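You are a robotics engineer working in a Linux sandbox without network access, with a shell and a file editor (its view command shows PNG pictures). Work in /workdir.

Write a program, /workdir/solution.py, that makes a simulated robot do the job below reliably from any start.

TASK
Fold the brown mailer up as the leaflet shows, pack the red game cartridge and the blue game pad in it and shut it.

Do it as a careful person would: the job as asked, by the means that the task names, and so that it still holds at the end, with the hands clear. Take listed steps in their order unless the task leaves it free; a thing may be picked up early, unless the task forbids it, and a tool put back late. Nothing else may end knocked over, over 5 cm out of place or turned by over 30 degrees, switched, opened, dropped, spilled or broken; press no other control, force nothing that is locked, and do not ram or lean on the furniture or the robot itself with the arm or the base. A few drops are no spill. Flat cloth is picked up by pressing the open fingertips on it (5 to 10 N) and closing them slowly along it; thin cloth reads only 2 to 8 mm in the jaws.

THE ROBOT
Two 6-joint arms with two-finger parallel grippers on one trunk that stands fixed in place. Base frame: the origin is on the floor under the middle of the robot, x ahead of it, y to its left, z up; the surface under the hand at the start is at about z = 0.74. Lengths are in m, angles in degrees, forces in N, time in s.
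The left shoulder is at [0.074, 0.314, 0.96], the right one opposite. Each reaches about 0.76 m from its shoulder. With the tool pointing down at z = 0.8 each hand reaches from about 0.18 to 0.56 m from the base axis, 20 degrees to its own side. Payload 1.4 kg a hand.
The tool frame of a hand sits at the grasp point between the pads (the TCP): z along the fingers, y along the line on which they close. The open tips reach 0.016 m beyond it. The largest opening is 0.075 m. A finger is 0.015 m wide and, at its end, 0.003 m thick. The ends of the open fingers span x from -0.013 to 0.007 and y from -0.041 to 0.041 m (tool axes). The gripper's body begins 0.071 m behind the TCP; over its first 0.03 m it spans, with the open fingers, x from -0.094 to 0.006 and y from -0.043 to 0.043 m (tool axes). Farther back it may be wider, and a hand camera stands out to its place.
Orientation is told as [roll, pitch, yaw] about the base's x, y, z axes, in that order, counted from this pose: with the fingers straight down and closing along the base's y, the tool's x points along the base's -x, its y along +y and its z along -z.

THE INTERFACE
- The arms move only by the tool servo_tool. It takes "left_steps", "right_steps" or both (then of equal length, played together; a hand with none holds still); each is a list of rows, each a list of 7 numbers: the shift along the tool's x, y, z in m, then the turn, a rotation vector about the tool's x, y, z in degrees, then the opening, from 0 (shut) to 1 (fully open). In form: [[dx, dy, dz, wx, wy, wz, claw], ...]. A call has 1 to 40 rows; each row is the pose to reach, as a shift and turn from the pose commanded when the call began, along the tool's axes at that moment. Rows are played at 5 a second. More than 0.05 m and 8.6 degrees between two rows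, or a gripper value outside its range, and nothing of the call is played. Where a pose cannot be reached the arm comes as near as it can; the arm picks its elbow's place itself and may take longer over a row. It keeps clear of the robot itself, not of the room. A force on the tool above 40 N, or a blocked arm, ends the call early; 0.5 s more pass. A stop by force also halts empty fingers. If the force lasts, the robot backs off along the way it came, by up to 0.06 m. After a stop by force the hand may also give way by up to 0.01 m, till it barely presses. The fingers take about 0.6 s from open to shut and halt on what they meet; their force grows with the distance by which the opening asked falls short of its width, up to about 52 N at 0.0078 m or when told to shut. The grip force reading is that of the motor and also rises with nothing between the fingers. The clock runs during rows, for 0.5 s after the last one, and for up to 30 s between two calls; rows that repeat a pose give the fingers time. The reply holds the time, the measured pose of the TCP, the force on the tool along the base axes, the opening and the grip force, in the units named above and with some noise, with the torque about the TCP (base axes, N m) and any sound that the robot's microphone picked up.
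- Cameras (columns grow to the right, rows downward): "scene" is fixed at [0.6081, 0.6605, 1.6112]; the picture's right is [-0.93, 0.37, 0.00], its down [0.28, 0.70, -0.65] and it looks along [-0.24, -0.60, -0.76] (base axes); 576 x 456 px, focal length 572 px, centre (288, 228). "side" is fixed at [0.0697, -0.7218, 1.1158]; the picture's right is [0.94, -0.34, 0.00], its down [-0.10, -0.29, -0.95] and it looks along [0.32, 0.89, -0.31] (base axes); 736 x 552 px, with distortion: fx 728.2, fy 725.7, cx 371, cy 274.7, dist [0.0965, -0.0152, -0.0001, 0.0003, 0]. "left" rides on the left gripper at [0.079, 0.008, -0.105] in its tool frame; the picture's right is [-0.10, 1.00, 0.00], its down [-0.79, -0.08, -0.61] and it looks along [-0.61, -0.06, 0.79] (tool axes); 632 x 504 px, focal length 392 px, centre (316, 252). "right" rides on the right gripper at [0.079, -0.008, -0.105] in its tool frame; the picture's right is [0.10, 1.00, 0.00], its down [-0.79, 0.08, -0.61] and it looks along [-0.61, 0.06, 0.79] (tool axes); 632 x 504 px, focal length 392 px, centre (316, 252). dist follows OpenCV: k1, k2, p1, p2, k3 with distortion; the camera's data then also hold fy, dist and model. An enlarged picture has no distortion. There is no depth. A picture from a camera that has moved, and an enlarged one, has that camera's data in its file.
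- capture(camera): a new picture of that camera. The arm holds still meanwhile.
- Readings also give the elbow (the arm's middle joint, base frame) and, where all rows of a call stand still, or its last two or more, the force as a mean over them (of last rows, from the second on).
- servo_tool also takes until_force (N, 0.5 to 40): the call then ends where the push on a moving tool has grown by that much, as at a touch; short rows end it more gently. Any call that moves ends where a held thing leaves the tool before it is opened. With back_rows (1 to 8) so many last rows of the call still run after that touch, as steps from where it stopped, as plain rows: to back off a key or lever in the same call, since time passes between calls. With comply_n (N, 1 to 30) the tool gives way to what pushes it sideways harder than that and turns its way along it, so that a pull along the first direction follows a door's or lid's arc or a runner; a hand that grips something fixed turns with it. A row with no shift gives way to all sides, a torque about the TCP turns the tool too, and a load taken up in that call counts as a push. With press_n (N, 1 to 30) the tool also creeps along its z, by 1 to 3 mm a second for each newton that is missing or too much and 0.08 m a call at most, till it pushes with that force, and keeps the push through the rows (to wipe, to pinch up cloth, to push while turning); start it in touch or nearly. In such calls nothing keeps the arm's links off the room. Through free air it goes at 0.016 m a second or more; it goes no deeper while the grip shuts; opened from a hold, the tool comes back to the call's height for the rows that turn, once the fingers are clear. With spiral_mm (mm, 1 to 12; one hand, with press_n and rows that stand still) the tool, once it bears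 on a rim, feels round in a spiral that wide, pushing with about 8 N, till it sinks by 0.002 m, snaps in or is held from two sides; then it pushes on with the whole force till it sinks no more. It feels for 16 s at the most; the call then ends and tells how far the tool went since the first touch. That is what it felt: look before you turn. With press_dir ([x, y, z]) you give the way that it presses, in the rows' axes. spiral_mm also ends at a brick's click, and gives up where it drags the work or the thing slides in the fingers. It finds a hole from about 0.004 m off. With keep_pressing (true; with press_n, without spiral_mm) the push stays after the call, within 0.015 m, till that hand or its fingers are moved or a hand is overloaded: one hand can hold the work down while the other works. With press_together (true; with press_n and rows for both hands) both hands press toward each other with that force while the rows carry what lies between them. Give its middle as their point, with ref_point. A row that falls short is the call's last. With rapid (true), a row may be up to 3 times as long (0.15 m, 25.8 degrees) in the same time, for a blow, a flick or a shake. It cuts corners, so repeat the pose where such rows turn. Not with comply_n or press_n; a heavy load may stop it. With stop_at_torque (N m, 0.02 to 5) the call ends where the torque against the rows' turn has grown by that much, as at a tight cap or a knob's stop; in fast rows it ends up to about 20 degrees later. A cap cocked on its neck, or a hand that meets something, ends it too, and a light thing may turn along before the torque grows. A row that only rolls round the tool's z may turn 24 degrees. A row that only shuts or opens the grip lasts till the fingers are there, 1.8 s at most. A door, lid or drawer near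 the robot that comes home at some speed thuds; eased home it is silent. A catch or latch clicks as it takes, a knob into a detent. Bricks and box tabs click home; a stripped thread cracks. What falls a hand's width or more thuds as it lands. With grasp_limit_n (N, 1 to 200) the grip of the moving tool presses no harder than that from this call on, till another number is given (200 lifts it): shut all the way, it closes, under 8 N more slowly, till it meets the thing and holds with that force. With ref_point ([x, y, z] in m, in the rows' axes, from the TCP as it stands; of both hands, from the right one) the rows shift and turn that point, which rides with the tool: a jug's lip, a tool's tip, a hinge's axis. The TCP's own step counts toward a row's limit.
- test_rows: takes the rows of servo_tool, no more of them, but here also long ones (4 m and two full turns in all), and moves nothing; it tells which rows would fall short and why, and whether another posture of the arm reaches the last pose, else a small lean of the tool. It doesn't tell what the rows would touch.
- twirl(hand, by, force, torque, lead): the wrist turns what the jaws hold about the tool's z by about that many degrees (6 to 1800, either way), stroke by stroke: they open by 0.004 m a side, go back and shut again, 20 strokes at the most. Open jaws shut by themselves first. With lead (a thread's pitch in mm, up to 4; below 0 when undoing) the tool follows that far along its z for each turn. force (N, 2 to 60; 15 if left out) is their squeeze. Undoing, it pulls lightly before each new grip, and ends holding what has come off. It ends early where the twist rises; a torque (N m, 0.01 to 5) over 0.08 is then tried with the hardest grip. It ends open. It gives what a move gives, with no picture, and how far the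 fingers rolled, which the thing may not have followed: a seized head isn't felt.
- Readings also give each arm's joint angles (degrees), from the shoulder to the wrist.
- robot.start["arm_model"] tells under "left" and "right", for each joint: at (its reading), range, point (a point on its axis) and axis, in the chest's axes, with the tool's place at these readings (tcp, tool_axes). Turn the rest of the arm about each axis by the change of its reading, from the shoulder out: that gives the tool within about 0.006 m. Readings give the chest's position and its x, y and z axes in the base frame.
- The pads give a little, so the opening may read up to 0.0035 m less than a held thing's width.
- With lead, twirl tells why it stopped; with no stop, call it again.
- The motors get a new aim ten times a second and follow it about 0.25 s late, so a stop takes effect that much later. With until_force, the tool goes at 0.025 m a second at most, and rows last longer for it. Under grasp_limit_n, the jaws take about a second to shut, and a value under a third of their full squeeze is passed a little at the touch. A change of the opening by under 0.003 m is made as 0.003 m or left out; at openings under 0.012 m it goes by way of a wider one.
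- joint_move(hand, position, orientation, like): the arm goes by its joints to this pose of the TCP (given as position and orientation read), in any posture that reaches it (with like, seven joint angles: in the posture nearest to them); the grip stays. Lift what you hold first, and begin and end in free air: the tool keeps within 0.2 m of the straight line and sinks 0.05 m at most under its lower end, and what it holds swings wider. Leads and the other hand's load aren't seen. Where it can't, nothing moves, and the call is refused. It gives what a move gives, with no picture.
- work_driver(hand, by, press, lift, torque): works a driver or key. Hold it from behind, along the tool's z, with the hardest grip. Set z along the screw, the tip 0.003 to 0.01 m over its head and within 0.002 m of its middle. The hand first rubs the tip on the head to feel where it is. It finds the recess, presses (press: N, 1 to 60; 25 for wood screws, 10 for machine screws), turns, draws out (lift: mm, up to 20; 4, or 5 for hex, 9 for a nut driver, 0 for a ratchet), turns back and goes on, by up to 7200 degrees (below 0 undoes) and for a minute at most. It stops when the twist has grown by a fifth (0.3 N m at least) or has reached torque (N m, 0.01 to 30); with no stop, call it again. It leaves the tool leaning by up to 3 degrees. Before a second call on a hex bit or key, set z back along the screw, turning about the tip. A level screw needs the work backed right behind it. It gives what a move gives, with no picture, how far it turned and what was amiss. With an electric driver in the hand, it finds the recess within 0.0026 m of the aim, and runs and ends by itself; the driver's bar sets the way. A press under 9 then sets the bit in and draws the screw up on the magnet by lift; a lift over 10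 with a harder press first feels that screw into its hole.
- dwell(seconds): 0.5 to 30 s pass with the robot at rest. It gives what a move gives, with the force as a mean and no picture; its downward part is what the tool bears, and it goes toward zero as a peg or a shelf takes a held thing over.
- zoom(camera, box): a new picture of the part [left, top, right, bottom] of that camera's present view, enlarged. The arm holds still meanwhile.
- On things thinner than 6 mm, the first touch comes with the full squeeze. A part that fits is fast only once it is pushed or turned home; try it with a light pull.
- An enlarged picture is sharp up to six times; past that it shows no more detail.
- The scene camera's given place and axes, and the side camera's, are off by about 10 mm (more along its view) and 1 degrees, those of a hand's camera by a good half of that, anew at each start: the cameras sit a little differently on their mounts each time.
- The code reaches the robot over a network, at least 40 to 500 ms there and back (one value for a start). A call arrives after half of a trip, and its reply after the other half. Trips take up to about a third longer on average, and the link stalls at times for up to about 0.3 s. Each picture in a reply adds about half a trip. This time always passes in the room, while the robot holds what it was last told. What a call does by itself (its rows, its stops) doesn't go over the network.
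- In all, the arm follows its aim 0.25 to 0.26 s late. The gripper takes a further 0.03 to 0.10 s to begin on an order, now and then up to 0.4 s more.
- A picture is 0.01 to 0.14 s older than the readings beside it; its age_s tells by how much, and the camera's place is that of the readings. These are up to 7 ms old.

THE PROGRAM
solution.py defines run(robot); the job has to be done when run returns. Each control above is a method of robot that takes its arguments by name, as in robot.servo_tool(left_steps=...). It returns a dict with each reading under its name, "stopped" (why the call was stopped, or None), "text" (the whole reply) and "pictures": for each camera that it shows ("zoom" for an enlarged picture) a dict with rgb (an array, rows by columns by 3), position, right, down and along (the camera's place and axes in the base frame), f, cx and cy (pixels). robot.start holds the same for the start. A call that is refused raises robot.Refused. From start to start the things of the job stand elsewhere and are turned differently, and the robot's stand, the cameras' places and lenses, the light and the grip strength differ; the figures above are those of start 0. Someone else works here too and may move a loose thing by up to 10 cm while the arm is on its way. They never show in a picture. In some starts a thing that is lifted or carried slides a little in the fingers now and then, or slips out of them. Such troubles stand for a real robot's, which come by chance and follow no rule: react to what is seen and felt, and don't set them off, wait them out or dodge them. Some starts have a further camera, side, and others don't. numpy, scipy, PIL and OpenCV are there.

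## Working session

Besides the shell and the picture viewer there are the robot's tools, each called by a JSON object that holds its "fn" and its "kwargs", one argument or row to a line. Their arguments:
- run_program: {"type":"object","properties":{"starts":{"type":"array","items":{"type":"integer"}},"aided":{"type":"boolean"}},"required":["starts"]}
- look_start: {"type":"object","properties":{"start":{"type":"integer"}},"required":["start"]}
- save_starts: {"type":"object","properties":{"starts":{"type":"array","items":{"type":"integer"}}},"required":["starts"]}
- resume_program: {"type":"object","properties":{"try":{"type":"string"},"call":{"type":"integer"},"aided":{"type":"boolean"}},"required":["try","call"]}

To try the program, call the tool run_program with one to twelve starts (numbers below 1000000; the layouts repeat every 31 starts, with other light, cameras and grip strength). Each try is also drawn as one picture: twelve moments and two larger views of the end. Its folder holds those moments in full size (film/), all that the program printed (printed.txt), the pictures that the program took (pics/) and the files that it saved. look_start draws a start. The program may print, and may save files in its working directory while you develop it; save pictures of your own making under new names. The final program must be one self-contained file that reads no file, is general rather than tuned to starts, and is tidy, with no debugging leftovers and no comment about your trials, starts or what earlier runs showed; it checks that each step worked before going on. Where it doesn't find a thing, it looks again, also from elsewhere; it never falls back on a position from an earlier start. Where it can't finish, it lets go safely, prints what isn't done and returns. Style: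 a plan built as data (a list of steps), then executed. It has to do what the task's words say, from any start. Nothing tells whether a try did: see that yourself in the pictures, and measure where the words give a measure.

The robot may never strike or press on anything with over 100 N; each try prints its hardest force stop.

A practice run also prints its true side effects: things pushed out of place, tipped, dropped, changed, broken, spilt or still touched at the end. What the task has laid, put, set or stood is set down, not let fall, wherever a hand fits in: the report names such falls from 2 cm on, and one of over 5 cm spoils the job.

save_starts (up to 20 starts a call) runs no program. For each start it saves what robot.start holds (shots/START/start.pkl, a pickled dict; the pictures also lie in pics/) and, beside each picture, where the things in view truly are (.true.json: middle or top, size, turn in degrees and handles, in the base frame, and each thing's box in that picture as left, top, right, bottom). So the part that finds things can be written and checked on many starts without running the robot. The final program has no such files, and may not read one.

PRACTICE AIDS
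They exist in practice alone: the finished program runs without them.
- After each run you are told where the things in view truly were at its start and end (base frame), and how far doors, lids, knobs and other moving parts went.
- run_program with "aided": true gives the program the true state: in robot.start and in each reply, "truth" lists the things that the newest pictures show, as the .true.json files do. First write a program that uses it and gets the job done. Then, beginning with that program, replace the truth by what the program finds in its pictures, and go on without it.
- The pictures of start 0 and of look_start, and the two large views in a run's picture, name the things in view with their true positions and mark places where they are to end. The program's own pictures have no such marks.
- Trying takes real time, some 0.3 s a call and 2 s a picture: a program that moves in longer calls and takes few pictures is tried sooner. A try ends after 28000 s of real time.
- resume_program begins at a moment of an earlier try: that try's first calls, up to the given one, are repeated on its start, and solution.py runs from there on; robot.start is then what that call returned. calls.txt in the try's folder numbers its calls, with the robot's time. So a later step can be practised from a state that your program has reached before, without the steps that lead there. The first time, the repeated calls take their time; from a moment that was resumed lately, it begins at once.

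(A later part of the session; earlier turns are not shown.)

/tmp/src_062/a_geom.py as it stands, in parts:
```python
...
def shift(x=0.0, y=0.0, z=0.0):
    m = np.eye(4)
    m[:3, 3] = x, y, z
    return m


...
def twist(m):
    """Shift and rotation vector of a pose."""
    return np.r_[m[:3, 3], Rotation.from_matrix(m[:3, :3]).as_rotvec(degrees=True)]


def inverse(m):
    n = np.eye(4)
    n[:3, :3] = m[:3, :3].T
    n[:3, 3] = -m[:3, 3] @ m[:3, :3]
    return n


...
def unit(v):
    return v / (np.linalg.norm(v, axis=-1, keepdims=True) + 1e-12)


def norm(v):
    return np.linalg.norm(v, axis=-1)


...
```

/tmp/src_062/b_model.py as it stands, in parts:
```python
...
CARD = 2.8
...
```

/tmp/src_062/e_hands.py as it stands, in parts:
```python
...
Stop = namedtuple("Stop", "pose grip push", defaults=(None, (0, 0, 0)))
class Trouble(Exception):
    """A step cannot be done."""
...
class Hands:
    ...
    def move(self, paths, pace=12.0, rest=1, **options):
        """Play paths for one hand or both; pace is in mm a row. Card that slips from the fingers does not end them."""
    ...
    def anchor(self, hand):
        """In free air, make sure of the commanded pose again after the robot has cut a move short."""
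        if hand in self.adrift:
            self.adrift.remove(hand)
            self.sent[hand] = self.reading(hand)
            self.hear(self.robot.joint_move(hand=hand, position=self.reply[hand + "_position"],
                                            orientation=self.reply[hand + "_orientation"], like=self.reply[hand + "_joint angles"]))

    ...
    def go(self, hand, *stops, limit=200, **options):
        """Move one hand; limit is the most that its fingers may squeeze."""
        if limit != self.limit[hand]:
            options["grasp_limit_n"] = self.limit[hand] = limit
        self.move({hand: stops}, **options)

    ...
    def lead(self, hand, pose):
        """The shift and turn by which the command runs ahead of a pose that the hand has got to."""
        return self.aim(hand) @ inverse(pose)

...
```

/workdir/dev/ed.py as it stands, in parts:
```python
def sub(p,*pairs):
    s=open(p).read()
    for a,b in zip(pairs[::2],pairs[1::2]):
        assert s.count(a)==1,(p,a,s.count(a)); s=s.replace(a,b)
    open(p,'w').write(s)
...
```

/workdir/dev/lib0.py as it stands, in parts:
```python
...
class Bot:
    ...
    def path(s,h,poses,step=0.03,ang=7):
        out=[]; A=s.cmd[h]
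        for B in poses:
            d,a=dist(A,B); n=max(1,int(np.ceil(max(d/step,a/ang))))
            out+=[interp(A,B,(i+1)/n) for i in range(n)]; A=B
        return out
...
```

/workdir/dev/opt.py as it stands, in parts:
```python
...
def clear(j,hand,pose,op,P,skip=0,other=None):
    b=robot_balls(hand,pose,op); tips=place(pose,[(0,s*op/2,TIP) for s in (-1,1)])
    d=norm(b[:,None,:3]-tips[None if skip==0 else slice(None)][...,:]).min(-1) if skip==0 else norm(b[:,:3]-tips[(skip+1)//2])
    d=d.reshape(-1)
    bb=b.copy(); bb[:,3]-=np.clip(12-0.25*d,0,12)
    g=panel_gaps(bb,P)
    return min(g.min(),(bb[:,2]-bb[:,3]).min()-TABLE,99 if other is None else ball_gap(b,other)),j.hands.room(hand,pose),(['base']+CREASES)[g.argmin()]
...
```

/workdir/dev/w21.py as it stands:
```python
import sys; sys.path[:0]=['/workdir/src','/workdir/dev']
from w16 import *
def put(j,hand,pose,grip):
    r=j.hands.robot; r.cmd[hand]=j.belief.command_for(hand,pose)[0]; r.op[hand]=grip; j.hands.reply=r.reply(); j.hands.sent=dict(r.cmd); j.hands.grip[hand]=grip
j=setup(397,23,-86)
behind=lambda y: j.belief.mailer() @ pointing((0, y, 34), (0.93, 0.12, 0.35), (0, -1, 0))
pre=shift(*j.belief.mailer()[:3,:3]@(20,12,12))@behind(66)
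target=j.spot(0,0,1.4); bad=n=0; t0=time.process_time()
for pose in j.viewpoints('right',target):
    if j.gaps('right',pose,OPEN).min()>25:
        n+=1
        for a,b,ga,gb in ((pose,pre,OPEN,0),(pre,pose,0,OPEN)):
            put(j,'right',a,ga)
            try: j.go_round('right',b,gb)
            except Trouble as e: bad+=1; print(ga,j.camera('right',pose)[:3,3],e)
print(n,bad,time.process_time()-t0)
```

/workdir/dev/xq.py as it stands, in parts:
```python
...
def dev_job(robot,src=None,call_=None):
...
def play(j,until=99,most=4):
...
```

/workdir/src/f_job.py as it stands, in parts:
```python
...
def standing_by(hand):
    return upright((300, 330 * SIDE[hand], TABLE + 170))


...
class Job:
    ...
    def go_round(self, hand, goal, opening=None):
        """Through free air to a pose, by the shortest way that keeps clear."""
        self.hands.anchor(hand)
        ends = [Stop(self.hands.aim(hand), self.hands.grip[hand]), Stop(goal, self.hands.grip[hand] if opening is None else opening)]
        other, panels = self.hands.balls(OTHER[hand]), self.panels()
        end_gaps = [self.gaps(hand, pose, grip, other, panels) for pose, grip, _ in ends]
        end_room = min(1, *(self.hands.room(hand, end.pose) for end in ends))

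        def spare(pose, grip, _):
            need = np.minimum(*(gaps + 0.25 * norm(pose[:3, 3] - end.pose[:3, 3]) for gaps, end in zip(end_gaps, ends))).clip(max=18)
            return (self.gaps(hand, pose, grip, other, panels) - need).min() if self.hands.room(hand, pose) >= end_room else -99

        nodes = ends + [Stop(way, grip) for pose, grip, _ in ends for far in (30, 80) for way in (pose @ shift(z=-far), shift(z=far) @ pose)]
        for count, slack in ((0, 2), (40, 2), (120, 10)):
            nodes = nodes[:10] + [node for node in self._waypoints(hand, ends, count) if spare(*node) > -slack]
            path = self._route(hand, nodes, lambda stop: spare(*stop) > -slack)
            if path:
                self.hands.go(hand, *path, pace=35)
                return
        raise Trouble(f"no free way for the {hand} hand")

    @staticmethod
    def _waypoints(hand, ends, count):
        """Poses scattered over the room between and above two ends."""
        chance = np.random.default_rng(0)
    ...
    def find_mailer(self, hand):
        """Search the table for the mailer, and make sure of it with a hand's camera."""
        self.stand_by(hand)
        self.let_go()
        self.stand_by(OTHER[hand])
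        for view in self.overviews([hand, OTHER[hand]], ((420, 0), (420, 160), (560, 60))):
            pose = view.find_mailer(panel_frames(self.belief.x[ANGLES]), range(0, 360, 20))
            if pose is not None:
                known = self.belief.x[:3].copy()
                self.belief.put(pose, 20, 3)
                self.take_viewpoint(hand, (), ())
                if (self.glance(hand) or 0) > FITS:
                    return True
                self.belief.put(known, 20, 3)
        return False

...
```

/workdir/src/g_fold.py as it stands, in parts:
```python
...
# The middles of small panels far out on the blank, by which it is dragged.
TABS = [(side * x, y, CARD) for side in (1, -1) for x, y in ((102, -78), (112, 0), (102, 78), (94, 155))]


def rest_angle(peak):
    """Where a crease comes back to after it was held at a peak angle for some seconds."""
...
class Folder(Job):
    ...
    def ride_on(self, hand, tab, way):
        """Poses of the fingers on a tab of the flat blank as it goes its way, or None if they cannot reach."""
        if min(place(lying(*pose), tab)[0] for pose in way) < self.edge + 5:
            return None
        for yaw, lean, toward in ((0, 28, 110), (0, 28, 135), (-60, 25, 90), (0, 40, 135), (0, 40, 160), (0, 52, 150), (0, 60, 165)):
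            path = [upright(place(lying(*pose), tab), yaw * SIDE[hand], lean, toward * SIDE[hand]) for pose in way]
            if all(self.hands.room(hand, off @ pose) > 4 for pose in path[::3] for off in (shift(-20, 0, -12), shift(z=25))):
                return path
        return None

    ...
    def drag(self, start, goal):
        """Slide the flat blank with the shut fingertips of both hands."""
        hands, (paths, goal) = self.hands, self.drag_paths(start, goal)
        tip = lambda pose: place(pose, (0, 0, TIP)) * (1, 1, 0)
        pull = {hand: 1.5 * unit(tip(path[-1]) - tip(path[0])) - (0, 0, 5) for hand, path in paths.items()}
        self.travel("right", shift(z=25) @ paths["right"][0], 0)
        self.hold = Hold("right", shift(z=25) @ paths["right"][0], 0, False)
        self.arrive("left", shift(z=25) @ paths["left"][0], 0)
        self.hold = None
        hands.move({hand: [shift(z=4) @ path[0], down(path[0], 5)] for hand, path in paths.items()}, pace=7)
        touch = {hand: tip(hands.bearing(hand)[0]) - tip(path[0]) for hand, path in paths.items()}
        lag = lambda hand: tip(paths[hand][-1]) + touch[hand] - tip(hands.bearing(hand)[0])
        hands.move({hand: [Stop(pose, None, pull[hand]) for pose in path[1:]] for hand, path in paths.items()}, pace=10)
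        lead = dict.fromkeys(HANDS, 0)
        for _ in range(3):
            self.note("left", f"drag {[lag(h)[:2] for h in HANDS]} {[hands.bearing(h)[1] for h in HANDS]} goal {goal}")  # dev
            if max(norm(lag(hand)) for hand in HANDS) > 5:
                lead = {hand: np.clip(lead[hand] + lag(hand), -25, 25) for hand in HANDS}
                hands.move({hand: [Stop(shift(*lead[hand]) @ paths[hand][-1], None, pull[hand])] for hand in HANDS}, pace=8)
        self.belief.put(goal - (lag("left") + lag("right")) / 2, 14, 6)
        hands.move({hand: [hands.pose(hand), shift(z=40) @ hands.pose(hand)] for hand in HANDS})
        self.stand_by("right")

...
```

```bash
cd /workdir && python3 - <<'E'
import sys; sys.path.insert(0,'dev')
from ed import *
sub('src/f_job.py','''        nodes = ends + [Stop(way, grip) for pose, grip, _ in ends for far in (30, 80) for way in (pose @ shift(z=-far), shift(z=far) @ pose)]
        for count, slack in ((0, 2), (40, 2), (120, 10)):
            nodes = nodes[:10] + [node for node in self._waypoints(hand, ends, count) if spare(*node) > -slack]
''','''        backs = [Stop(way, grip) for pose, grip, _ in ends for far in (30, 80) for way in (pose @ shift(z=-far), shift(z=far) @ pose)]
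        for count, slack in ((0, 2), (40, 2), (120, 10)):
            nodes = ends + backs + [node for node in self._waypoints(hand, ends, count) if spare(*node) > -slack]
''','''            if path:
                self.hands.go(hand, *path, pace=35)
                return
        raise Trouble(f"no free way for the {hand} hand")
''','''            if path:
                self.hands.go(hand, *path, pace=35)
                return
        if any(norm(twist(inverse(end.pose) @ standing_by(hand))) < 25 for end in ends):
            raise Trouble(f"no free way for the {hand} hand")
        self.go_round(hand, standing_by(hand))
        self.go_round(hand, goal, opening)
''')
sub('src/g_fold.py','''        for yaw, lean, toward in ((0, 28, 110), (0, 28, 135), (-60, 25, 90), (0, 40, 135), (0, 40, 160), (0, 52, 150), (0, 60, 165)):
''','''        for yaw, lean, toward in DRAG_STANCES:
''','''TABS = [(side * x, y, CARD) for side in (1, -1) for x, y in ((102, -78), (112, 0), (102, 78), (94, 155))]
''','''TABS = [(side * x, y, CARD) for side in (1, -1) for x, y in ((102, -78), (112, 0), (102, 78), (94, 155))]
# Yaw, lean and its direction for the fingers on them. Steep ones come first, for leaning fingers dig in when pushed.
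DRAG_STANCES = [(-60, 10, 70), (-60, 18, 70), (0, 28, 110), (0, 28, 135), (0, 40, 135), (0, 40, 160), (0, 52, 150), (0, 60, 165)]
''','''        pull = {hand: 1.5 * unit(tip(path[-1]) - tip(path[0])) - (0, 0, 5) for hand, path in paths.items()}
''','''        pulls = {hand: [Stop(b, None, 2.5 * unit(tip(b) - tip(a)) - (0, 0, 5)) for a, b in zip(path, path[1:])] for hand, path in paths.items()}
''','''        hands.move({hand: [Stop(pose, None, pull[hand]) for pose in path[1:]] for hand, path in paths.items()}, pace=10)
''','''        hands.move(pulls, pace=10)
''','''[Stop(shift(*lead[hand]) @ paths[hand][-1], None, pull[hand])]''','''[pulls[hand][-1]._replace(pose=shift(*lead[hand]) @ paths[hand][-1])]''')
E
./run.sh dev/w21.py; grep -n "def drag(" -A26 src/g_fold.py
```

```text
5 0 36.053310368999995
255:    def drag(self, start, goal):
256-        """Slide the flat blank with the shut fingertips of both hands."""
257-        hands, (paths, goal) = self.hands, self.drag_paths(start, goal)
258-        tip = lambda pose: place(pose, (0, 0, TIP)) * (1, 1, 0)
259-        pulls = {hand: [Stop(b, None, 2.5 * unit(tip(b) - tip(a)) - (0, 0, 5)) for a, b in zip(path, path[1:])] for hand, path in paths.items()}
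260-        self.travel("right", shift(z=25) @ paths["right"][0], 0)
261-        self.hold = Hold("right", shift(z=25) @ paths["right"][0], 0, False)
262-        self.arrive("left", shift(z=25) @ paths["left"][0], 0)
263-        self.hold = None
264-        hands.move({hand: [shift(z=4) @ path[0], down(path[0], 5)] for hand, path in paths.items()}, pace=7)
265-        touch = {hand: tip(hands.bearing(hand)[0]) - tip(path[0]) for hand, path in paths.items()}
266-        lag = lambda hand: tip(paths[hand][-1]) + touch[hand] - tip(hands.bearing(hand)[0])
267-        hands.move(pulls, pace=10)
268-        lead = dict.fromkeys(HANDS, 0)
269-        for _ in range(3):
270-            self.note("left", f"drag {[lag(h)[:2] for h in HANDS]} {[hands.bearing(h)[1] for h in HANDS]} goal {goal}")  # dev
271-            if max(norm(lag(hand)) for hand in HANDS) > 5:
272-                lead = {hand: np.clip(lead[hand] + lag(hand), -25, 25) for hand in HANDS}
273-                hands.move({hand: [pulls[hand][-1]._replace(pose=shift(*lead[hand]) @ paths[hand][-1])] for hand in HANDS}, pace=8)
274-        self.belief.put(goal - (lag("left") + lag("right")) / 2, 14, 6)
275-        hands.move({hand: [hands.pose(hand), shift(z=40) @ hands.pose(hand)] for hand in HANDS})
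276-        self.stand_by("right")
277-
278-    def lead_by_front(self, start, goal):
279-        """Take the mailer by its front wall and slide it toward a goal, as far as an arm reaches."""
280-        way, best = np.linspace(start, goal, 10), []
281-        for hand, camera, pitch in product(HANDS, (1, -1), (20, 35, 5)):
```

```bash
cd /workdir && python3 - <<'E'
import sys; sys.path.insert(0,'dev')
from ed import *
sub('src/f_job.py','''        """Through free air to a pose, by the shortest way that keeps clear."""
        self.hands.anchor(hand)
''','''        """Through free air to a pose: directly if there is a way, else by the place where the hand stands by."""
        if not self._go_clear(hand, goal, opening):
            if not (self._go_clear(hand, standing_by(hand), None) and self._go_clear(hand, goal, opening)):
                raise Trouble(f"no free way for the {hand} hand")

    def _go_clear(self, hand, goal, opening):
        """Take the shortest way to a pose that keeps clear. Gives whether there is one."""
        self.hands.anchor(hand)
''','''                return
        if any(norm(twist(inverse(end.pose) @ standing_by(hand))) < 25 for end in ends):
            raise Trouble(f"no free way for the {hand} hand")
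        self.go_round(hand, standing_by(hand))
        self.go_round(hand, goal, opening)
''','''                return True
        return False
''')
sub('src/g_fold.py','''        pulls = {hand: [Stop(b, None, 2.5 * unit(tip(b) - tip(a)) - (0, 0, 5)) for a, b in zip(path, path[1:])] for hand, path in paths.items()}
''','''        pull = lambda a, b: Stop(b, None, 2.5 * unit(tip(b) - tip(a)) - (0, 0, 5))
        pulls = {hand: list(map(pull, path, path[1:])) for hand, path in paths.items()}
''')
E
cat > dev/y9.py <<'E'
from xq import *
def run(robot):
    j=dev_job(robot); j.patience=3; play(j,4)
E
./run.sh dev/w21.py; for k in "0 1 2 3 4 5 6 7" "8 9 10 11 12 13 14 15" "16 17 18 19 20 21 22 23" "24 25 26 27 28 29 30"; do ./run.sh dev/dry2.py 4 $k | cut -c1-200 & done; wait; python3 dev/mk.py xq.py y9.py
```

```text
5 0 35.444730837
24 [494. -56. 158.] t=100 pics=14 cpu=7 ['red(10, -5, 0)'] {'red': array([490., 340.])}
25 [378. -53. -82.] t=95 pics=14 cpu=8 ['red(10, -5, 0)'] {'red': array([460., 340.])}
26 [ 461.  108. -109.] t=125 pics=16 cpu=10 ['blu(20, -5, 0)'] {'blu': array([ 460., -340.])}
27 [ 454.   10. -149.] t=119 pics=15 cpu=8 ['red(10, -5, 0)', 'blu(10, -5, 0)'] {'red': array([415., 340.]), 'blu': array([ 515., -340.])}
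28 [ 452. -108. -103.] t=114 pics=15 cpu=8 ['red(10, -5, 0)', 'blu(10, -5, 0)'] {'red': array([460., 340.]), 'blu': array([ 360., -380.])}
29 [303. -84. -71.] t=108 pics=15 cpu=8 ['red(10, -5, 0)', 'blu(10, -5, 0)'] {'red': array([360., 360.]), 'blu': array([ 440., -360.])}
30 [418. -69. 102.] t=100 pics=14 cpu=8 ['red(10, -5, 0)'] {'red': array([460., 340.])}
16 [404. 109. 165.] t=95 pics=14 cpu=7 ['blu(10, -5, 0)'] {'blu': array([ 360., -360.])}
17 [480. 122. 126.] t=109 pics=14 cpu=8 ['blu(10, -5, 0)'] {'blu': array([ 530., -340.])}
18 [394.   1. -91.] t=98 pics=14 cpu=8 ['blu(10, -5, 0)'] {'blu': array([ 460., -340.])}
19 [ 414. -121.   15.] t=94 pics=14 cpu=8 ['red(10, -5, 0)'] {'red': array([460., 340.])}
20 [368.  44.  68.] t=100 pics=14 cpu=8 ['red(10, -5, 0)'] {'red': array([460., 340.])}
21 [489. -10. 168.] t=111 pics=15 cpu=8 ['red(10, -5, 0)', 'blu(10, -5, 0)'] {'red': array([360., 340.]), 'blu': array([ 460., -360.])}
22 [398.  50. -93.] t=92 pics=14 cpu=8 ['blu(10, -5, 0)'] {'blu': array([ 460., -340.])}
23 [ 445.   -7. -127.] t=110 pics=15 cpu=8 ['red(10, -5, 0)', 'blu(10, -5, 0)'] {'red': array([420., 340.]), 'blu': array([ 360., -360.])}
8 [ 386. -126.  -73.] t=109 pics=15 cpu=8 ['red(10, -5, 0)', 'blu(10, -5, 0)'] {'red': array([460., 340.]), 'blu': array([ 360., -380.])}
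9 [ 484.   60. -160.] t=117 pics=15 cpu=8 ['red(10, -5, 0)', 'blu(10, -5, 0)'] {'red': array([360., 340.]), 'blu': array([ 460., -340.])}
10 [ 366.   61. -113.] t=97 pics=14 cpu=8 ['blu(10, -5, 0)'] {'blu': array([ 460., -340.])}
11 [517. -23. 129.] t=149 pics=17 cpu=10 ['red(30, -8, 90)', 'blu(51, -18, 0)'] {'red': array([525., 340.]), 'blu': array([ 525., -360.])}
12 [408. -32. -56.] t=114 pics=15 cpu=8 ['red(10, -5, 0)', 'blu(10, -5, 0)'] {'red': array([460., 340.]), 'blu': array([ 380., -340.])}
13 [485.  96. -84.] t=144 pics=17 cpu=10 ['red(10, -5, 0)', 'blu(10, -5, 0)'] {'red': array([460., 400.]), 'blu': array([ 420., -340.])}
14 [462. -84.  61.] t=116 pics=15 cpu=8 ['red(10, -5, 0)', 'blu(30, -8, 0)'] {'red': array([460., 340.]), 'blu': array([ 460., -360.])}
15 [458.  41. -47.] t=114 pics=15 cpu=7 ['red(10, -5, 0)', 'blu(10, -5, 0)'] {'red': array([360., 360.]), 'blu': array([ 360., -340.])}
0 [307.  98. -77.] t=111 pics=15 cpu=7 ['red(10, -5, 0)', 'blu(10, -5, 0)'] {'red': array([460., 380.]), 'blu': array([ 440., -340.])}
1 [400.  13. -31.] t=95 pics=14 cpu=8 ['blu(10, -5, 0)'] {'blu': array([ 400., -340.])}
2 [ 486. -116.  -89.] t=148 pics=17 cpu=10 ['red(10, -5, 0)', 'blu(10, -5, 0)'] {'red': array([460., 340.]), 'blu': array([ 360., -380.])}
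3 [354. 161.  25.] t=101 pics=14 cpu=8 ['blu(10, -5, 0)'] {'blu': array([ 380., -340.])}
4 [467.  50. 113.] t=126 pics=16 cpu=9 ['blu(10, -5, 0)'] {'blu': array([ 510., -340.])}
5 [ 294.  -28. -103.] t=129 pics=17 cpu=10 ['red(10, -5, 0)', 'blu(10, -5, 0)'] {'red': array([400., 340.]), 'blu': array([ 460., -340.])}
6 [ 382. -158.  -97.] t=109 pics=15 cpu=8 ['red(10, -5, 0)', 'blu(10, -5, 0)'] {'red': array([460., 340.]), 'blu': array([ 460., -380.])}
7 [480. -96.  96.] t=100 pics=14 cpu=7 ['blu(10, -5, 0)'] {'blu': array([ 400., -380.])}
2148 lines
```

{"fn": "run_program", "kwargs": {
  "starts": [160,161,170,155,168,150,162,149,118,166,148,157],
  "aided": true
}}

```text
start 160: the program ran to its end; ended at 146 s after 82 calls; force stops 0; side effects: none; picture: runs/072_start160/film.png
truly, at the start (base frame, m): brown mailer middle [0.294, -0.028, 0.741], turned -103.0 degrees; red game cartridge middle [0.41, 0.248, 0.748], turned -61.0 degrees; brown mailer inside top [0.298, -0.029, 0.743], turned -103.0 degrees; blue game pad middle [0.48, -0.279, 0.748], turned -91.0 degrees; brown mailer right inner wall middle [0.255, -0.2, 0.741], turned to -0.0 degrees (shut 90.0, open 0.0); brown mailer left inner wall middle [0.334, 0.144, 0.741], turned to -0.0 degrees (shut 90.0, open 0.0); folded yellow t-shirt middle [0.486, 0.725, 0.771], turned -89.0 degrees; folded yellow t-shirt middle [0.478, 0.717, 0.75], turned -91.0 degrees; brown mailer right wall top middle [0.262, -0.169, 0.741], turned to -0.0 degrees (shut 90.0, open 0.0); brown mailer left wall top middle [0.327, 0.113, 0.741], turned to -0.0 degrees (shut 90.0, open 0.0); brown mailer right outer wall middle [0.269, -0.138, 0.741], turned to -0.0 degrees (shut 90.0, open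 0.0); brown mailer right back ear middle [0.346, -0.144, 0.741], turned to 0.0 degrees (shut 90.0, open 0.0); brown mailer left front ear middle [0.242, 0.088, 0.741], turned to -0.0 degrees (shut 90.0, open 0.0); brown mailer left outer wall middle [0.319, 0.082, 0.741], turned to -0.0 degrees (shut 90.0, open 0.0); brown mailer right lid wing middle [0.424, -0.153, 0.741], turned to 0.0 degrees (shut 90.0, open 0.0); brown mailer right front ear middle [0.197, -0.11, 0.741], turned to -0.0 degrees (shut 90.0, open 0.0)
truly, at the end (base frame, m): brown mailer middle [0.363, 0.014, 0.742], turned -173.0 degrees; red game cartridge middle [0.409, 0.359, 0.748], turned -86.0 degrees; brown mailer inside top [0.363, 0.01, 0.743], turned -173.0 degrees; blue game pad middle [0.483, -0.336, 0.748], turned -86.0 degrees; brown mailer front wall middle [0.354, 0.092, 0.741], turned to 0.0 degrees (shut 90.0, open 0.0); brown mailer back wall middle [0.372, -0.063, 0.742], turned to -0.0 degrees (shut 90.0, open 0.0); brown mailer left outer wall middle [0.475, 0.027, 0.742], turned to 0.0 degrees (shut 90.0, open 0.0); brown mailer left front ear middle [0.455, 0.102, 0.741], turned to 0.0 degrees (shut 90.0, open 0.0); brown mailer right outer wall middle [0.251, 0.002, 0.742], turned to 0.0 degrees (shut 90.0, open 0.0); brown mailer right front ear middle [0.254, 0.079, 0.742], turned to 0.0 degrees (shut 90.0, open 0.0); brown mailer left back ear middle [0.472, -0.05, 0.742], turned to 0.1 degrees (shut 90.0, open 0.0); brown mailer left wall top middle [0.507, 0.031, 0.742], turned to 0.2 degrees (shut 90.0, open 0.0); brown mailer right back ear middle [0.271, -0.073, 0.742], turned to 0.1 degrees (shut 90.0, open 0.0); brown mailer right wall top middle [0.219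, -0.002, 0.742], turned to 0.0 degrees (shut 90.0, open 0.0); brown mailer left inner wall middle [0.538, 0.035, 0.742], turned to -0.0 degrees (shut 90.0, open 0.0); brown mailer lid middle [0.381, -0.139, 0.741], turned to 0.0 degrees (shut 90.0, open 0.0)
truly, parts that move: brown mailer right inner wall turns from 90 (shut) to 0 (open) degrees: -0 at the start, -0 to -0 on the way, 0 at the end; brown mailer left inner wall turns from 90 (shut) to 0 (open) degrees: -0 at the start, -0 to -0 on the way, -0 at the end; brown mailer right wall top turns from 90 (shut) to 0 (open) degrees: -0 at the start, -0 to -0 on the way, 0 at the end; brown mailer left wall top turns from 90 (shut) to 0 (open) degrees: -0 at the start, -0 to 0.2 on the way, 0.2 at the end; brown mailer right outer wall turns from 90 (shut) to 0 (open) degrees: -0 at the start, -0 to -0 on the way, 0 at the end; brown mailer right back ear turns from 90 (shut) to 0 (open) degrees: 0 at the start, 0 to 0.1 on the way, 0.1 at the end; brown mailer left front ear turns from 90 (shut) to 0 (open) degrees: -0 at the start, -0.1 to -0 on the way, 0 at the end; brown mailer left outer wall turns from 90 (shut) to 0 (open) degrees: -0 at the start, -0 to -0 on the way, 0 at the end
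ok 4

start 161: the program ran to its end; ended at 166 s after 82 calls; force stops 0; side effects: none; picture: runs/072_start161/film.png
truly, at the start (base frame, m): brown mailer middle [0.382, -0.158, 0.741], turned -97.0 degrees; red game cartridge middle [0.489, 0.054, 0.748], turned 25.0 degrees; brown mailer inside top [0.386, -0.158, 0.743], turned -97.0 degrees; blue game pad middle [0.473, -0.368, 0.748], turned -60.0 degrees; brown mailer right inner wall middle [0.36, -0.333, 0.741], turned to -0.0 degrees (shut 90.0, open 0.0); folded yellow t-shirt middle [0.536, 0.625, 0.771], turned -89.0 degrees; folded yellow t-shirt middle [0.528, 0.617, 0.75], turned -91.0 degrees; brown mailer right wall top middle [0.364, -0.301, 0.741], turned to -0.0 degrees (shut 90.0, open 0.0); brown mailer right front ear middle [0.293, -0.249, 0.741], turned to -0.0 degrees (shut 90.0, open 0.0); brown mailer right outer wall middle [0.368, -0.269, 0.741], turned to -0.0 degrees (shut 90.0, open 0.0); brown mailer left inner wall middle [0.403, 0.017, 0.741], turned to -0.0 degrees (shut 90.0, open 0.0)
truly, at the end (base frame, m): brown mailer middle [0.354, -0.007, 0.742], turned -179.0 degrees; red game cartridge middle [0.499, 0.337, 0.748], turned 90.0 degrees; brown mailer inside top [0.354, -0.011, 0.743], turned -179.0 degrees; blue game pad middle [0.494, -0.381, 0.748], turned -91.0 degrees; brown mailer back wall middle [0.354, -0.085, 0.742], turned to -0.0 degrees (shut 90.0, open 0.0); brown mailer front wall middle [0.353, 0.071, 0.742], turned to 0.0 degrees (shut 90.0, open 0.0); brown mailer right outer wall middle [0.241, -0.008, 0.742], turned to 0.0 degrees (shut 90.0, open 0.0); brown mailer right back ear middle [0.253, -0.084, 0.742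], turned to 0.1 degrees (shut 90.0, open 0.0); brown mailer left outer wall middle [0.466, -0.005, 0.742], turned to 0.0 degrees (shut 90.0, open 0.0); brown mailer right front ear middle [0.252, 0.069, 0.742], turned to 0.1 degrees (shut 90.0, open 0.0); brown mailer left back ear middle [0.455, -0.082, 0.742], turned to 0.1 degrees (shut 90.0, open 0.0); brown mailer right wall top middle [0.209, -0.008, 0.742], turned to 0.0 degrees (shut 90.0, open 0.0); brown mailer left front ear middle [0.454, 0.071, 0.741], turned to -0.0 degrees (shut 90.0, open 0.0); brown mailer lid middle [0.355, -0.161, 0.742], turned to 0.0 degrees (shut 90.0, open 0.0); brown mailer left wall top middle [0.498, -0.005, 0.742], turned to 0.0 degrees (shut 90.0, open 0.0); brown mailer right lid wing middle [0.262, -0.162, 0.741], turned to -0.0 degrees (shut 90.0, open 0.0)
truly, parts that move: brown mailer right inner wall turns from 90 (shut) to 0 (open) degrees: -0 at the start, -0 to -0 on the way, 0 at the end; brown mailer right wall top turns from 90 (shut) to 0 (open) degrees: -0 at the start, -0 to -0 on the way, 0 at the end; brown mailer right front ear turns from 90 (shut) to 0 (open) degrees: -0 at the start, -0 to 0.1 on the way, 0.1 at the end; brown mailer right outer wall turns from 90 (shut) to 0 (open) degrees: -0 at the start, -0 to -0 on the way, 0 at the end; brown mailer left inner wall turns from 90 (shut) to 0 (open) degrees: -0 at the start, -0 to -0 on the way, -0 at the end; brown mailer left wall top turns from 90 (shut) to 0 (open) degrees: -0 at the start, -0 to -0 on the way, 0 at the end; brown mailer left front ear turns from 90 (shut) to 0 (open) degrees: -0 at the start, -0.1 to -0 on the way, -0 at the end; brown mailer left outer wall turns from 90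 (shut) to 0 (open) degrees: -0 at the start, -0 to -0 on the way, 0 at the end
ok 4

start 170: the program ran to its end; ended at 200 s after 97 calls; force stops 0; side effects: none; picture: runs/072_start170/film.png
truly, at the start (base frame, m): brown mailer middle [0.458, 0.041, 0.741], turned -47.0 degrees; red game cartridge middle [0.392, 0.278, 0.748], turned -147.0 degrees; brown mailer inside top [0.461, 0.043, 0.743], turned -47.0 degrees; blue game pad middle [0.337, -0.156, 0.748], turned 176.0 degrees; brown mailer left inner wall middle [0.337, 0.169, 0.741], turned to -0.0 degrees (shut 90.0, open 0.0); brown mailer left wall top middle [0.359, 0.146, 0.741], turned to -0.0 degrees (shut 90.0, open 0.0); brown mailer left outer wall middle [0.381, 0.122, 0.741], turned to -0.0 degrees (shut 90.0, open 0.0); brown mailer left back ear middle [0.444, 0.167, 0.741], turned to 0.0 degrees (shut 90.0, open 0.0); brown mailer left front ear middle [0.333, 0.062, 0.741], turned to -0.0 degrees (shut 90.0, open 0.0); brown mailer left lid wing middle [0.507, 0.214, 0.741], turned to 0.0 degrees (shut 90.0, open 0.0); brown mailer back wall middle [0.515, 0.094, 0.741], turned to -0.0 degrees (shut 90.0, open 0.0); brown mailer front wall middle [0.402, -0.013, 0.741], turned to 0.0 degrees (shut 90.0, open 0.0); brown mailer lid middle [0.571, 0.147, 0.741], turned to -0.0 degrees (shut 90.0, open 0.0); brown mailer tuck flap middle [0.623, 0.196, 0.741], turned to -0.0 degrees (shut 90.0, open 0.0); brown mailer right back ear middle [0.583, 0.02, 0.741], turned to 0.0 degrees (shut 90.0, open 0.0); brown mailer right outer wall middle [0.536, -0.041, 0.741], turned to -0.0 degrees (shut 90.0, open 0.0)
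truly, at the end (base frame, m): brown mailer middle [0.377, -0.001, 0.742], turned 0.0 degrees; red game cartridge middle [0.398, 0.373, 0.748], turned -89.0 degrees; brown mailer inside top [0.377, 0.003, 0.743], turned 0.0 degrees; blue game pad middle [0.365, -0.342, 0.748], turned 89.0 degrees; brown mailer front wall middle [0.377, -0.078, 0.742], turned to -0.0 degrees (shut 90.0, open 0.0); brown mailer back wall middle [0.378, 0.078, 0.742], turned to 0.0 degrees (shut 90.0, open 0.0); brown mailer left outer wall middle [0.265, 0.0, 0.742], turned to 0.0 degrees (shut 90.0, open 0.0); brown mailer left front ear middle [0.276, -0.077, 0.742], turned to 0.1 degrees (shut 90.0, open 0.0); brown mailer right outer wall middle [0.49, -0.001, 0.742], turned to 0.0 degrees (shut 90.0, open 0.0); brown mailer right front ear middle [0.478, -0.078, 0.742], turned to -0.0 degrees (shut 90.0, open 0.0); brown mailer left back ear middle [0.276, 0.076, 0.742], turned to 0.1 degrees (shut 90.0, open 0.0); brown mailer left wall top middle [0.232, 0.0, 0.742], turned to 0.0 degrees (shut 90.0, open 0.0); brown mailer right back ear middle [0.479, 0.075, 0.742], turned to 0.1 degrees (shut 90.0, open 0.0); brown mailer right wall top middle [0.522, -0.001, 0.742], turned to -0.0 degrees (shut 90.0, open 0.0); brown mailer left inner wall middle [0.201, 0.0, 0.742], turned to 0.0 degrees (shut 90.0, open 0.0); brown mailer lid middle [0.378, 0.154, 0.741], turned to 0.0 degrees (shut 90.0, open 0.0)
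truly, parts that move: brown mailer left inner wall turns from 90 (shut) to 0 (open) degrees: -0 at the start, -0 to -0 on the way, 0 at the end; brown mailer left wall top turns from 90 (shut) to 0 (open) degrees: -0 at the start, -0 to -0 on the way, 0 at the end; brown mailer left outer wall turns from 90 (shut) to 0 (open) degrees: -0 at the start, -0 to -0 on the way, 0 at the end; brown mailer left back ear turns from 90 (shut) to 0 (open) degrees: 0 at the start, 0 to 0.1 on the way, 0.1 at the end; brown mailer left front ear turns from 90 (shut) to 0 (open) degrees: -0 at the start, -0 to 0.1 on the way, 0.1 at the end; brown mailer left lid wing turns from 90 (shut) to 0 (open) degrees: 0 at the start, -0.2 to 0 on the way, 0 at the end; brown mailer back wall turns from 90 (shut) to 0 (open) degrees: -0 at the start, -0 to -0 on the way, 0 at the end; brown mailer front wall turns from 90 (shut) to 0 (open) degrees: 0 at the start, 0 to 0 on the way, -0 at the end
ok 4

start 155: the program ran to its end; ended at 165 s after 74 calls; force stops 0; side effects: none; picture: runs/072_start155/film.png
truly, at the start (base frame, m): brown mailer middle [0.307, 0.098, 0.741], turned -77.0 degrees; red game cartridge middle [0.547, 0.276, 0.748], turned -61.0 degrees; brown mailer inside top [0.311, 0.099, 0.743], turned -77.0 degrees; blue game pad middle [0.434, -0.257, 0.748], turned 16.0 degrees; brown mailer right inner wall middle [0.345, -0.074, 0.741], turned to -0.0 degrees (shut 90.0, open 0.0); brown mailer right wall top middle [0.338, -0.044, 0.741], turned to -0.0 degrees (shut 90.0, open 0.0); brown mailer right outer wall middle [0.331, -0.012, 0.741], turned to -0.0 degrees (shut 90.0, open 0.0); brown mailer right front ear middle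 [0.254, -0.018, 0.741], turned to -0.0 degrees (shut 90.0, open 0.0); brown mailer right back ear middle [0.404, 0.016, 0.741], turned to 0.0 degrees (shut 90.0, open 0.0); brown mailer front wall middle [0.231, 0.081, 0.741], turned to 0.0 degrees (shut 90.0, open 0.0); brown mailer right lid wing middle [0.478, 0.041, 0.741], turned to 0.0 degrees (shut 90.0, open 0.0); brown mailer back wall middle [0.383, 0.115, 0.741], turned to -0.0 degrees (shut 90.0, open 0.0); folded yellow t-shirt middle [0.486, 0.775, 0.771], turned -89.0 degrees; folded yellow t-shirt middle [0.478, 0.767, 0.75], turned -91.0 degrees; brown mailer lid middle [0.458, 0.131, 0.741], turned to -0.0 degrees (shut 90.0, open 0.0); brown mailer left inner wall middle [0.268, 0.27, 0.741], turned to -0.0 degrees (shut 90.0, open 0.0)
truly, at the end (base frame, m): brown mailer middle [0.366, 0.001, 0.742], turned -3.0 degrees; red game cartridge middle [0.47, 0.373, 0.748], turned -91.0 degrees; brown mailer inside top [0.366, 0.005, 0.743], turned -3.0 degrees; blue game pad middle [0.428, -0.339, 0.748], turned 90.0 degrees; brown mailer front wall middle [0.362, -0.077, 0.742], turned to -0.0 degrees (shut 90.0, open 0.0); brown mailer back wall middle [0.369, 0.079, 0.742], turned to -0.0 degrees (shut 90.0, open 0.0); brown mailer left outer wall middle [0.253, 0.006, 0.742], turned to 0.0 degrees (shut 90.0, open 0.0); brown mailer left front ear middle [0.261, -0.071, 0.742], turned to 0.1 degrees (shut 90.0, open 0.0); brown mailer right front ear middle [0.463, -0.08, 0.741], turned to -0.0 degrees (shut 90.0, open 0.0); brown mailer right outer wall middle [0.478, -0.004, 0.742], turned to 0.0 degrees (shut 90.0, open 0.0); brown mailer left back ear middle [0.268, 0.082, 0.742], turned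 to 0.1 degrees (shut 90.0, open 0.0); brown mailer left wall top middle [0.221, 0.007, 0.742], turned to 0.0 degrees (shut 90.0, open 0.0); brown mailer right back ear middle [0.47, 0.073, 0.742], turned to 0.1 degrees (shut 90.0, open 0.0); brown mailer right wall top middle [0.511, -0.006, 0.742], turned to 0.5 degrees (shut 90.0, open 0.0); brown mailer left inner wall middle [0.19, 0.009, 0.742], turned to 0.0 degrees (shut 90.0, open 0.0); brown mailer lid middle [0.373, 0.155, 0.741], turned to 0.0 degrees (shut 90.0, open 0.0)
truly, parts that move: brown mailer right inner wall turns from 90 (shut) to 0 (open) degrees: -0 at the start, -0 to -0 on the way, 0 at the end; brown mailer right wall top turns from 90 (shut) to 0 (open) degrees: -0 at the start, -0 to 0.5 on the way, 0.5 at the end; brown mailer right outer wall turns from 90 (shut) to 0 (open) degrees: -0 at the start, -0.1 to -0 on the way, 0 at the end; brown mailer right front ear turns from 90 (shut) to 0 (open) degrees: -0 at the start, -0.1 to 0.1 on the way, -0 at the end; brown mailer right back ear turns from 90 (shut) to 0 (open) degrees: 0 at the start, 0 to 0.1 on the way, 0.1 at the end; brown mailer front wall turns from 90 (shut) to 0 (open) degrees: 0 at the start, 0 to 0.1 on the way, -0 at the end; brown mailer right lid wing turns from 90 (shut) to 0 (open) degrees: 0 at the start, 0 to 0.1 on the way, 0.1 at the end; brown mailer back wall turns from 90 (shut) to 0 (open) degrees: -0 at the start, -0.1 to -0 on the way, -0 at the end
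ok 4

start 168: the program ran to its end; ended at 210 s after 101 calls; force stops 0; side effects: none; picture: runs/072_start168/film.png
truly, at the start (base frame, m): brown mailer middle [0.485, 0.096, 0.741], turned -84.0 degrees; red game cartridge middle [0.525, 0.375, 0.748], turned -49.0 degrees; brown mailer inside top [0.489, 0.097, 0.743], turned -84.0 degrees; blue game pad middle [0.413, -0.267, 0.748], turned 118.0 degrees; brown mailer right front ear middle [0.42, -0.012, 0.741], turned to -0.0 degrees (shut 90.0, open 0.0); brown mailer right inner wall middle [0.504, -0.079, 0.741], turned to -0.0 degrees (shut 90.0, open 0.0); brown mailer right wall top middle [0.5, -0.048, 0.741], turned to -0.0 degrees (shut 90.0, open 0.0); brown mailer right outer wall middle [0.497, -0.016, 0.741], turned to -0.0 degrees (shut 90.0, open 0.0); brown mailer front wall middle [0.408, 0.088, 0.741], turned to 0.0 degrees (shut 90.0, open 0.0); brown mailer right back ear middle [0.572, 0.004, 0.741], turned to 0.0 degrees (shut 90.0, open 0.0); brown mailer left front ear middle [0.398, 0.189, 0.741], turned to -0.0 degrees (shut 90.0, open 0.0); brown mailer back wall middle [0.563, 0.104, 0.741], turned to -0.0 degrees (shut 90.0, open 0.0); brown mailer left inner wall middle [0.467, 0.272, 0.741], turned to -0.0 degrees (shut 90.0, open 0.0); brown mailer left outer wall middle [0.473, 0.208, 0.741], turned to -0.0 degrees (shut 90.0, open 0.0); brown mailer right lid wing middle [0.649, 0.02, 0.741], turned to 0.0 degrees (shut 90.0, open 0.0); brown mailer left wall top middle [0.47, 0.24, 0.741], turned to -0.0 degrees (shut 90.0, open 0.0)
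truly, at the end (base frame, m): brown mailer middle [0.356, -0.002, 0.742], turned -1.0 degrees; red game cartridge middle [0.546, 0.389, 0.748], turned -92.0 degrees; brown mailer inside top [0.357, 0.002, 0.743], turned -1.0 degrees; blue game pad middle [0.414, -0.345, 0.748], turned 89.0 degrees; brown mailer front wall middle [0.355, -0.08, 0.742], turned to -0.0 degrees (shut 90.0, open 0.0); brown mailer back wall middle [0.358, 0.076, 0.742], turned to -0.0 degrees (shut 90.0, open 0.0); brown mailer left outer wall middle [0.244, 0.0, 0.741], turned to -0.4 degrees (shut 90.0, open 0.0); brown mailer left front ear middle [0.254, -0.077, 0.742], turned to 0.1 degrees (shut 90.0, open 0.0); brown mailer left back ear middle [0.257, 0.076, 0.742], turned to 0.0 degrees (shut 90.0, open 0.0); brown mailer right outer wall middle [0.469, -0.004, 0.742], turned to 0.0 degrees (shut 90.0, open 0.0); brown mailer right front ear middle [0.456, -0.08, 0.742], turned to -0.0 degrees (shut 90.0, open 0.0); brown mailer left wall top middle [0.212, 0.0, 0.741], turned to 0.0 degrees (shut 90.0, open 0.0); brown mailer right back ear middle [0.459, 0.073, 0.742], turned to 0.1 degrees (shut 90.0, open 0.0); brown mailer right wall top middle [0.501, -0.005, 0.742], turned to 0.4 degrees (shut 90.0, open 0.0); brown mailer left inner wall middle [0.18, 0.001, 0.741], turned to 0.0 degrees (shut 90.0, open 0.0); brown mailer lid middle [0.359, 0.152, 0.741], turned to 0.0 degrees (shut 90.0, open 0.0)
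truly, parts that move: brown mailer right front ear turns from 90 (shut) to 0 (open) degrees: -0 at the start, -0.2 to -0 on the way, -0 at the end; brown mailer right inner wall turns from 90 (shut) to 0 (open) degrees: -0 at the start, -0 to -0 on the way, -0 at the end; brown mailer right wall top turns from 90 (shut) to 0 (open) degrees: -0 at the start, -0 to 0.4 on the way, 0.4 at the end; brown mailer right outer wall turns from 90 (shut) to 0 (open) degrees: -0 at the start, -0.1 to -0 on the way, 0 at the end; brown mailer front wall turns from 90 (shut) to 0 (open) degrees: 0 at the start, -0.2 to 0.1 on the way, -0 at the end; brown mailer right back ear turns from 90 (shut) to 0 (open) degrees: 0 at the start, 0 to 0.1 on the way, 0.1 at the end; brown mailer left front ear turns from 90 (shut) to 0 (open) degrees: -0 at the start, -0 to 0.1 on the way, 0.1 at the end; brown mailer back wall turns from 90 (shut) to 0 (open) degrees: -0 at the start, -0.1 to 0.1 on the way, -0 at the end
ok 4

start 150: the program ran to its end; ended at 178 s after 82 calls; force stops 0; side effects: none; picture: runs/072_start150/film.png
truly, at the start (base frame, m): brown mailer middle [0.461, 0.108, 0.741], turned -109.0 degrees; red game cartridge middle [0.409, 0.37, 0.748], turned -131.0 degrees; brown mailer inside top [0.465, 0.106, 0.743], turned -109.0 degrees; blue game pad middle [0.581, -0.12, 0.748], turned -34.0 degrees; brown mailer left front ear middle [0.422, 0.228, 0.741], turned to -0.0 degrees (shut 90.0, open 0.0); brown mailer front wall middle [0.388, 0.133, 0.741], turned to 0.0 degrees (shut 90.0, open 0.0); brown mailer left outer wall middle [0.498, 0.214, 0.741], turned to -0.0 degrees (shut 90.0, open 0.0); brown mailer left wall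 top middle [0.509, 0.244, 0.741], turned to -0.0 degrees (shut 90.0, open 0.0); brown mailer right front ear middle [0.355, 0.038, 0.741], turned to -0.0 degrees (shut 90.0, open 0.0); brown mailer left inner wall middle [0.519, 0.274, 0.741], turned to -0.0 degrees (shut 90.0, open 0.0); brown mailer left back ear middle [0.567, 0.178, 0.741], turned to 0.0 degrees (shut 90.0, open 0.0); brown mailer right outer wall middle [0.423, 0.001, 0.741], turned to -0.0 degrees (shut 90.0, open 0.0); brown mailer back wall middle [0.534, 0.082, 0.741], turned to -0.0 degrees (shut 90.0, open 0.0); brown mailer right wall top middle [0.413, -0.029, 0.741], turned to -0.0 degrees (shut 90.0, open 0.0); brown mailer right inner wall middle [0.402, -0.059, 0.741], turned to -0.0 degrees (shut 90.0, open 0.0); brown mailer right back ear middle [0.499, -0.013, 0.741], turned to 0.0 degrees (shut 90.0, open 0.0)
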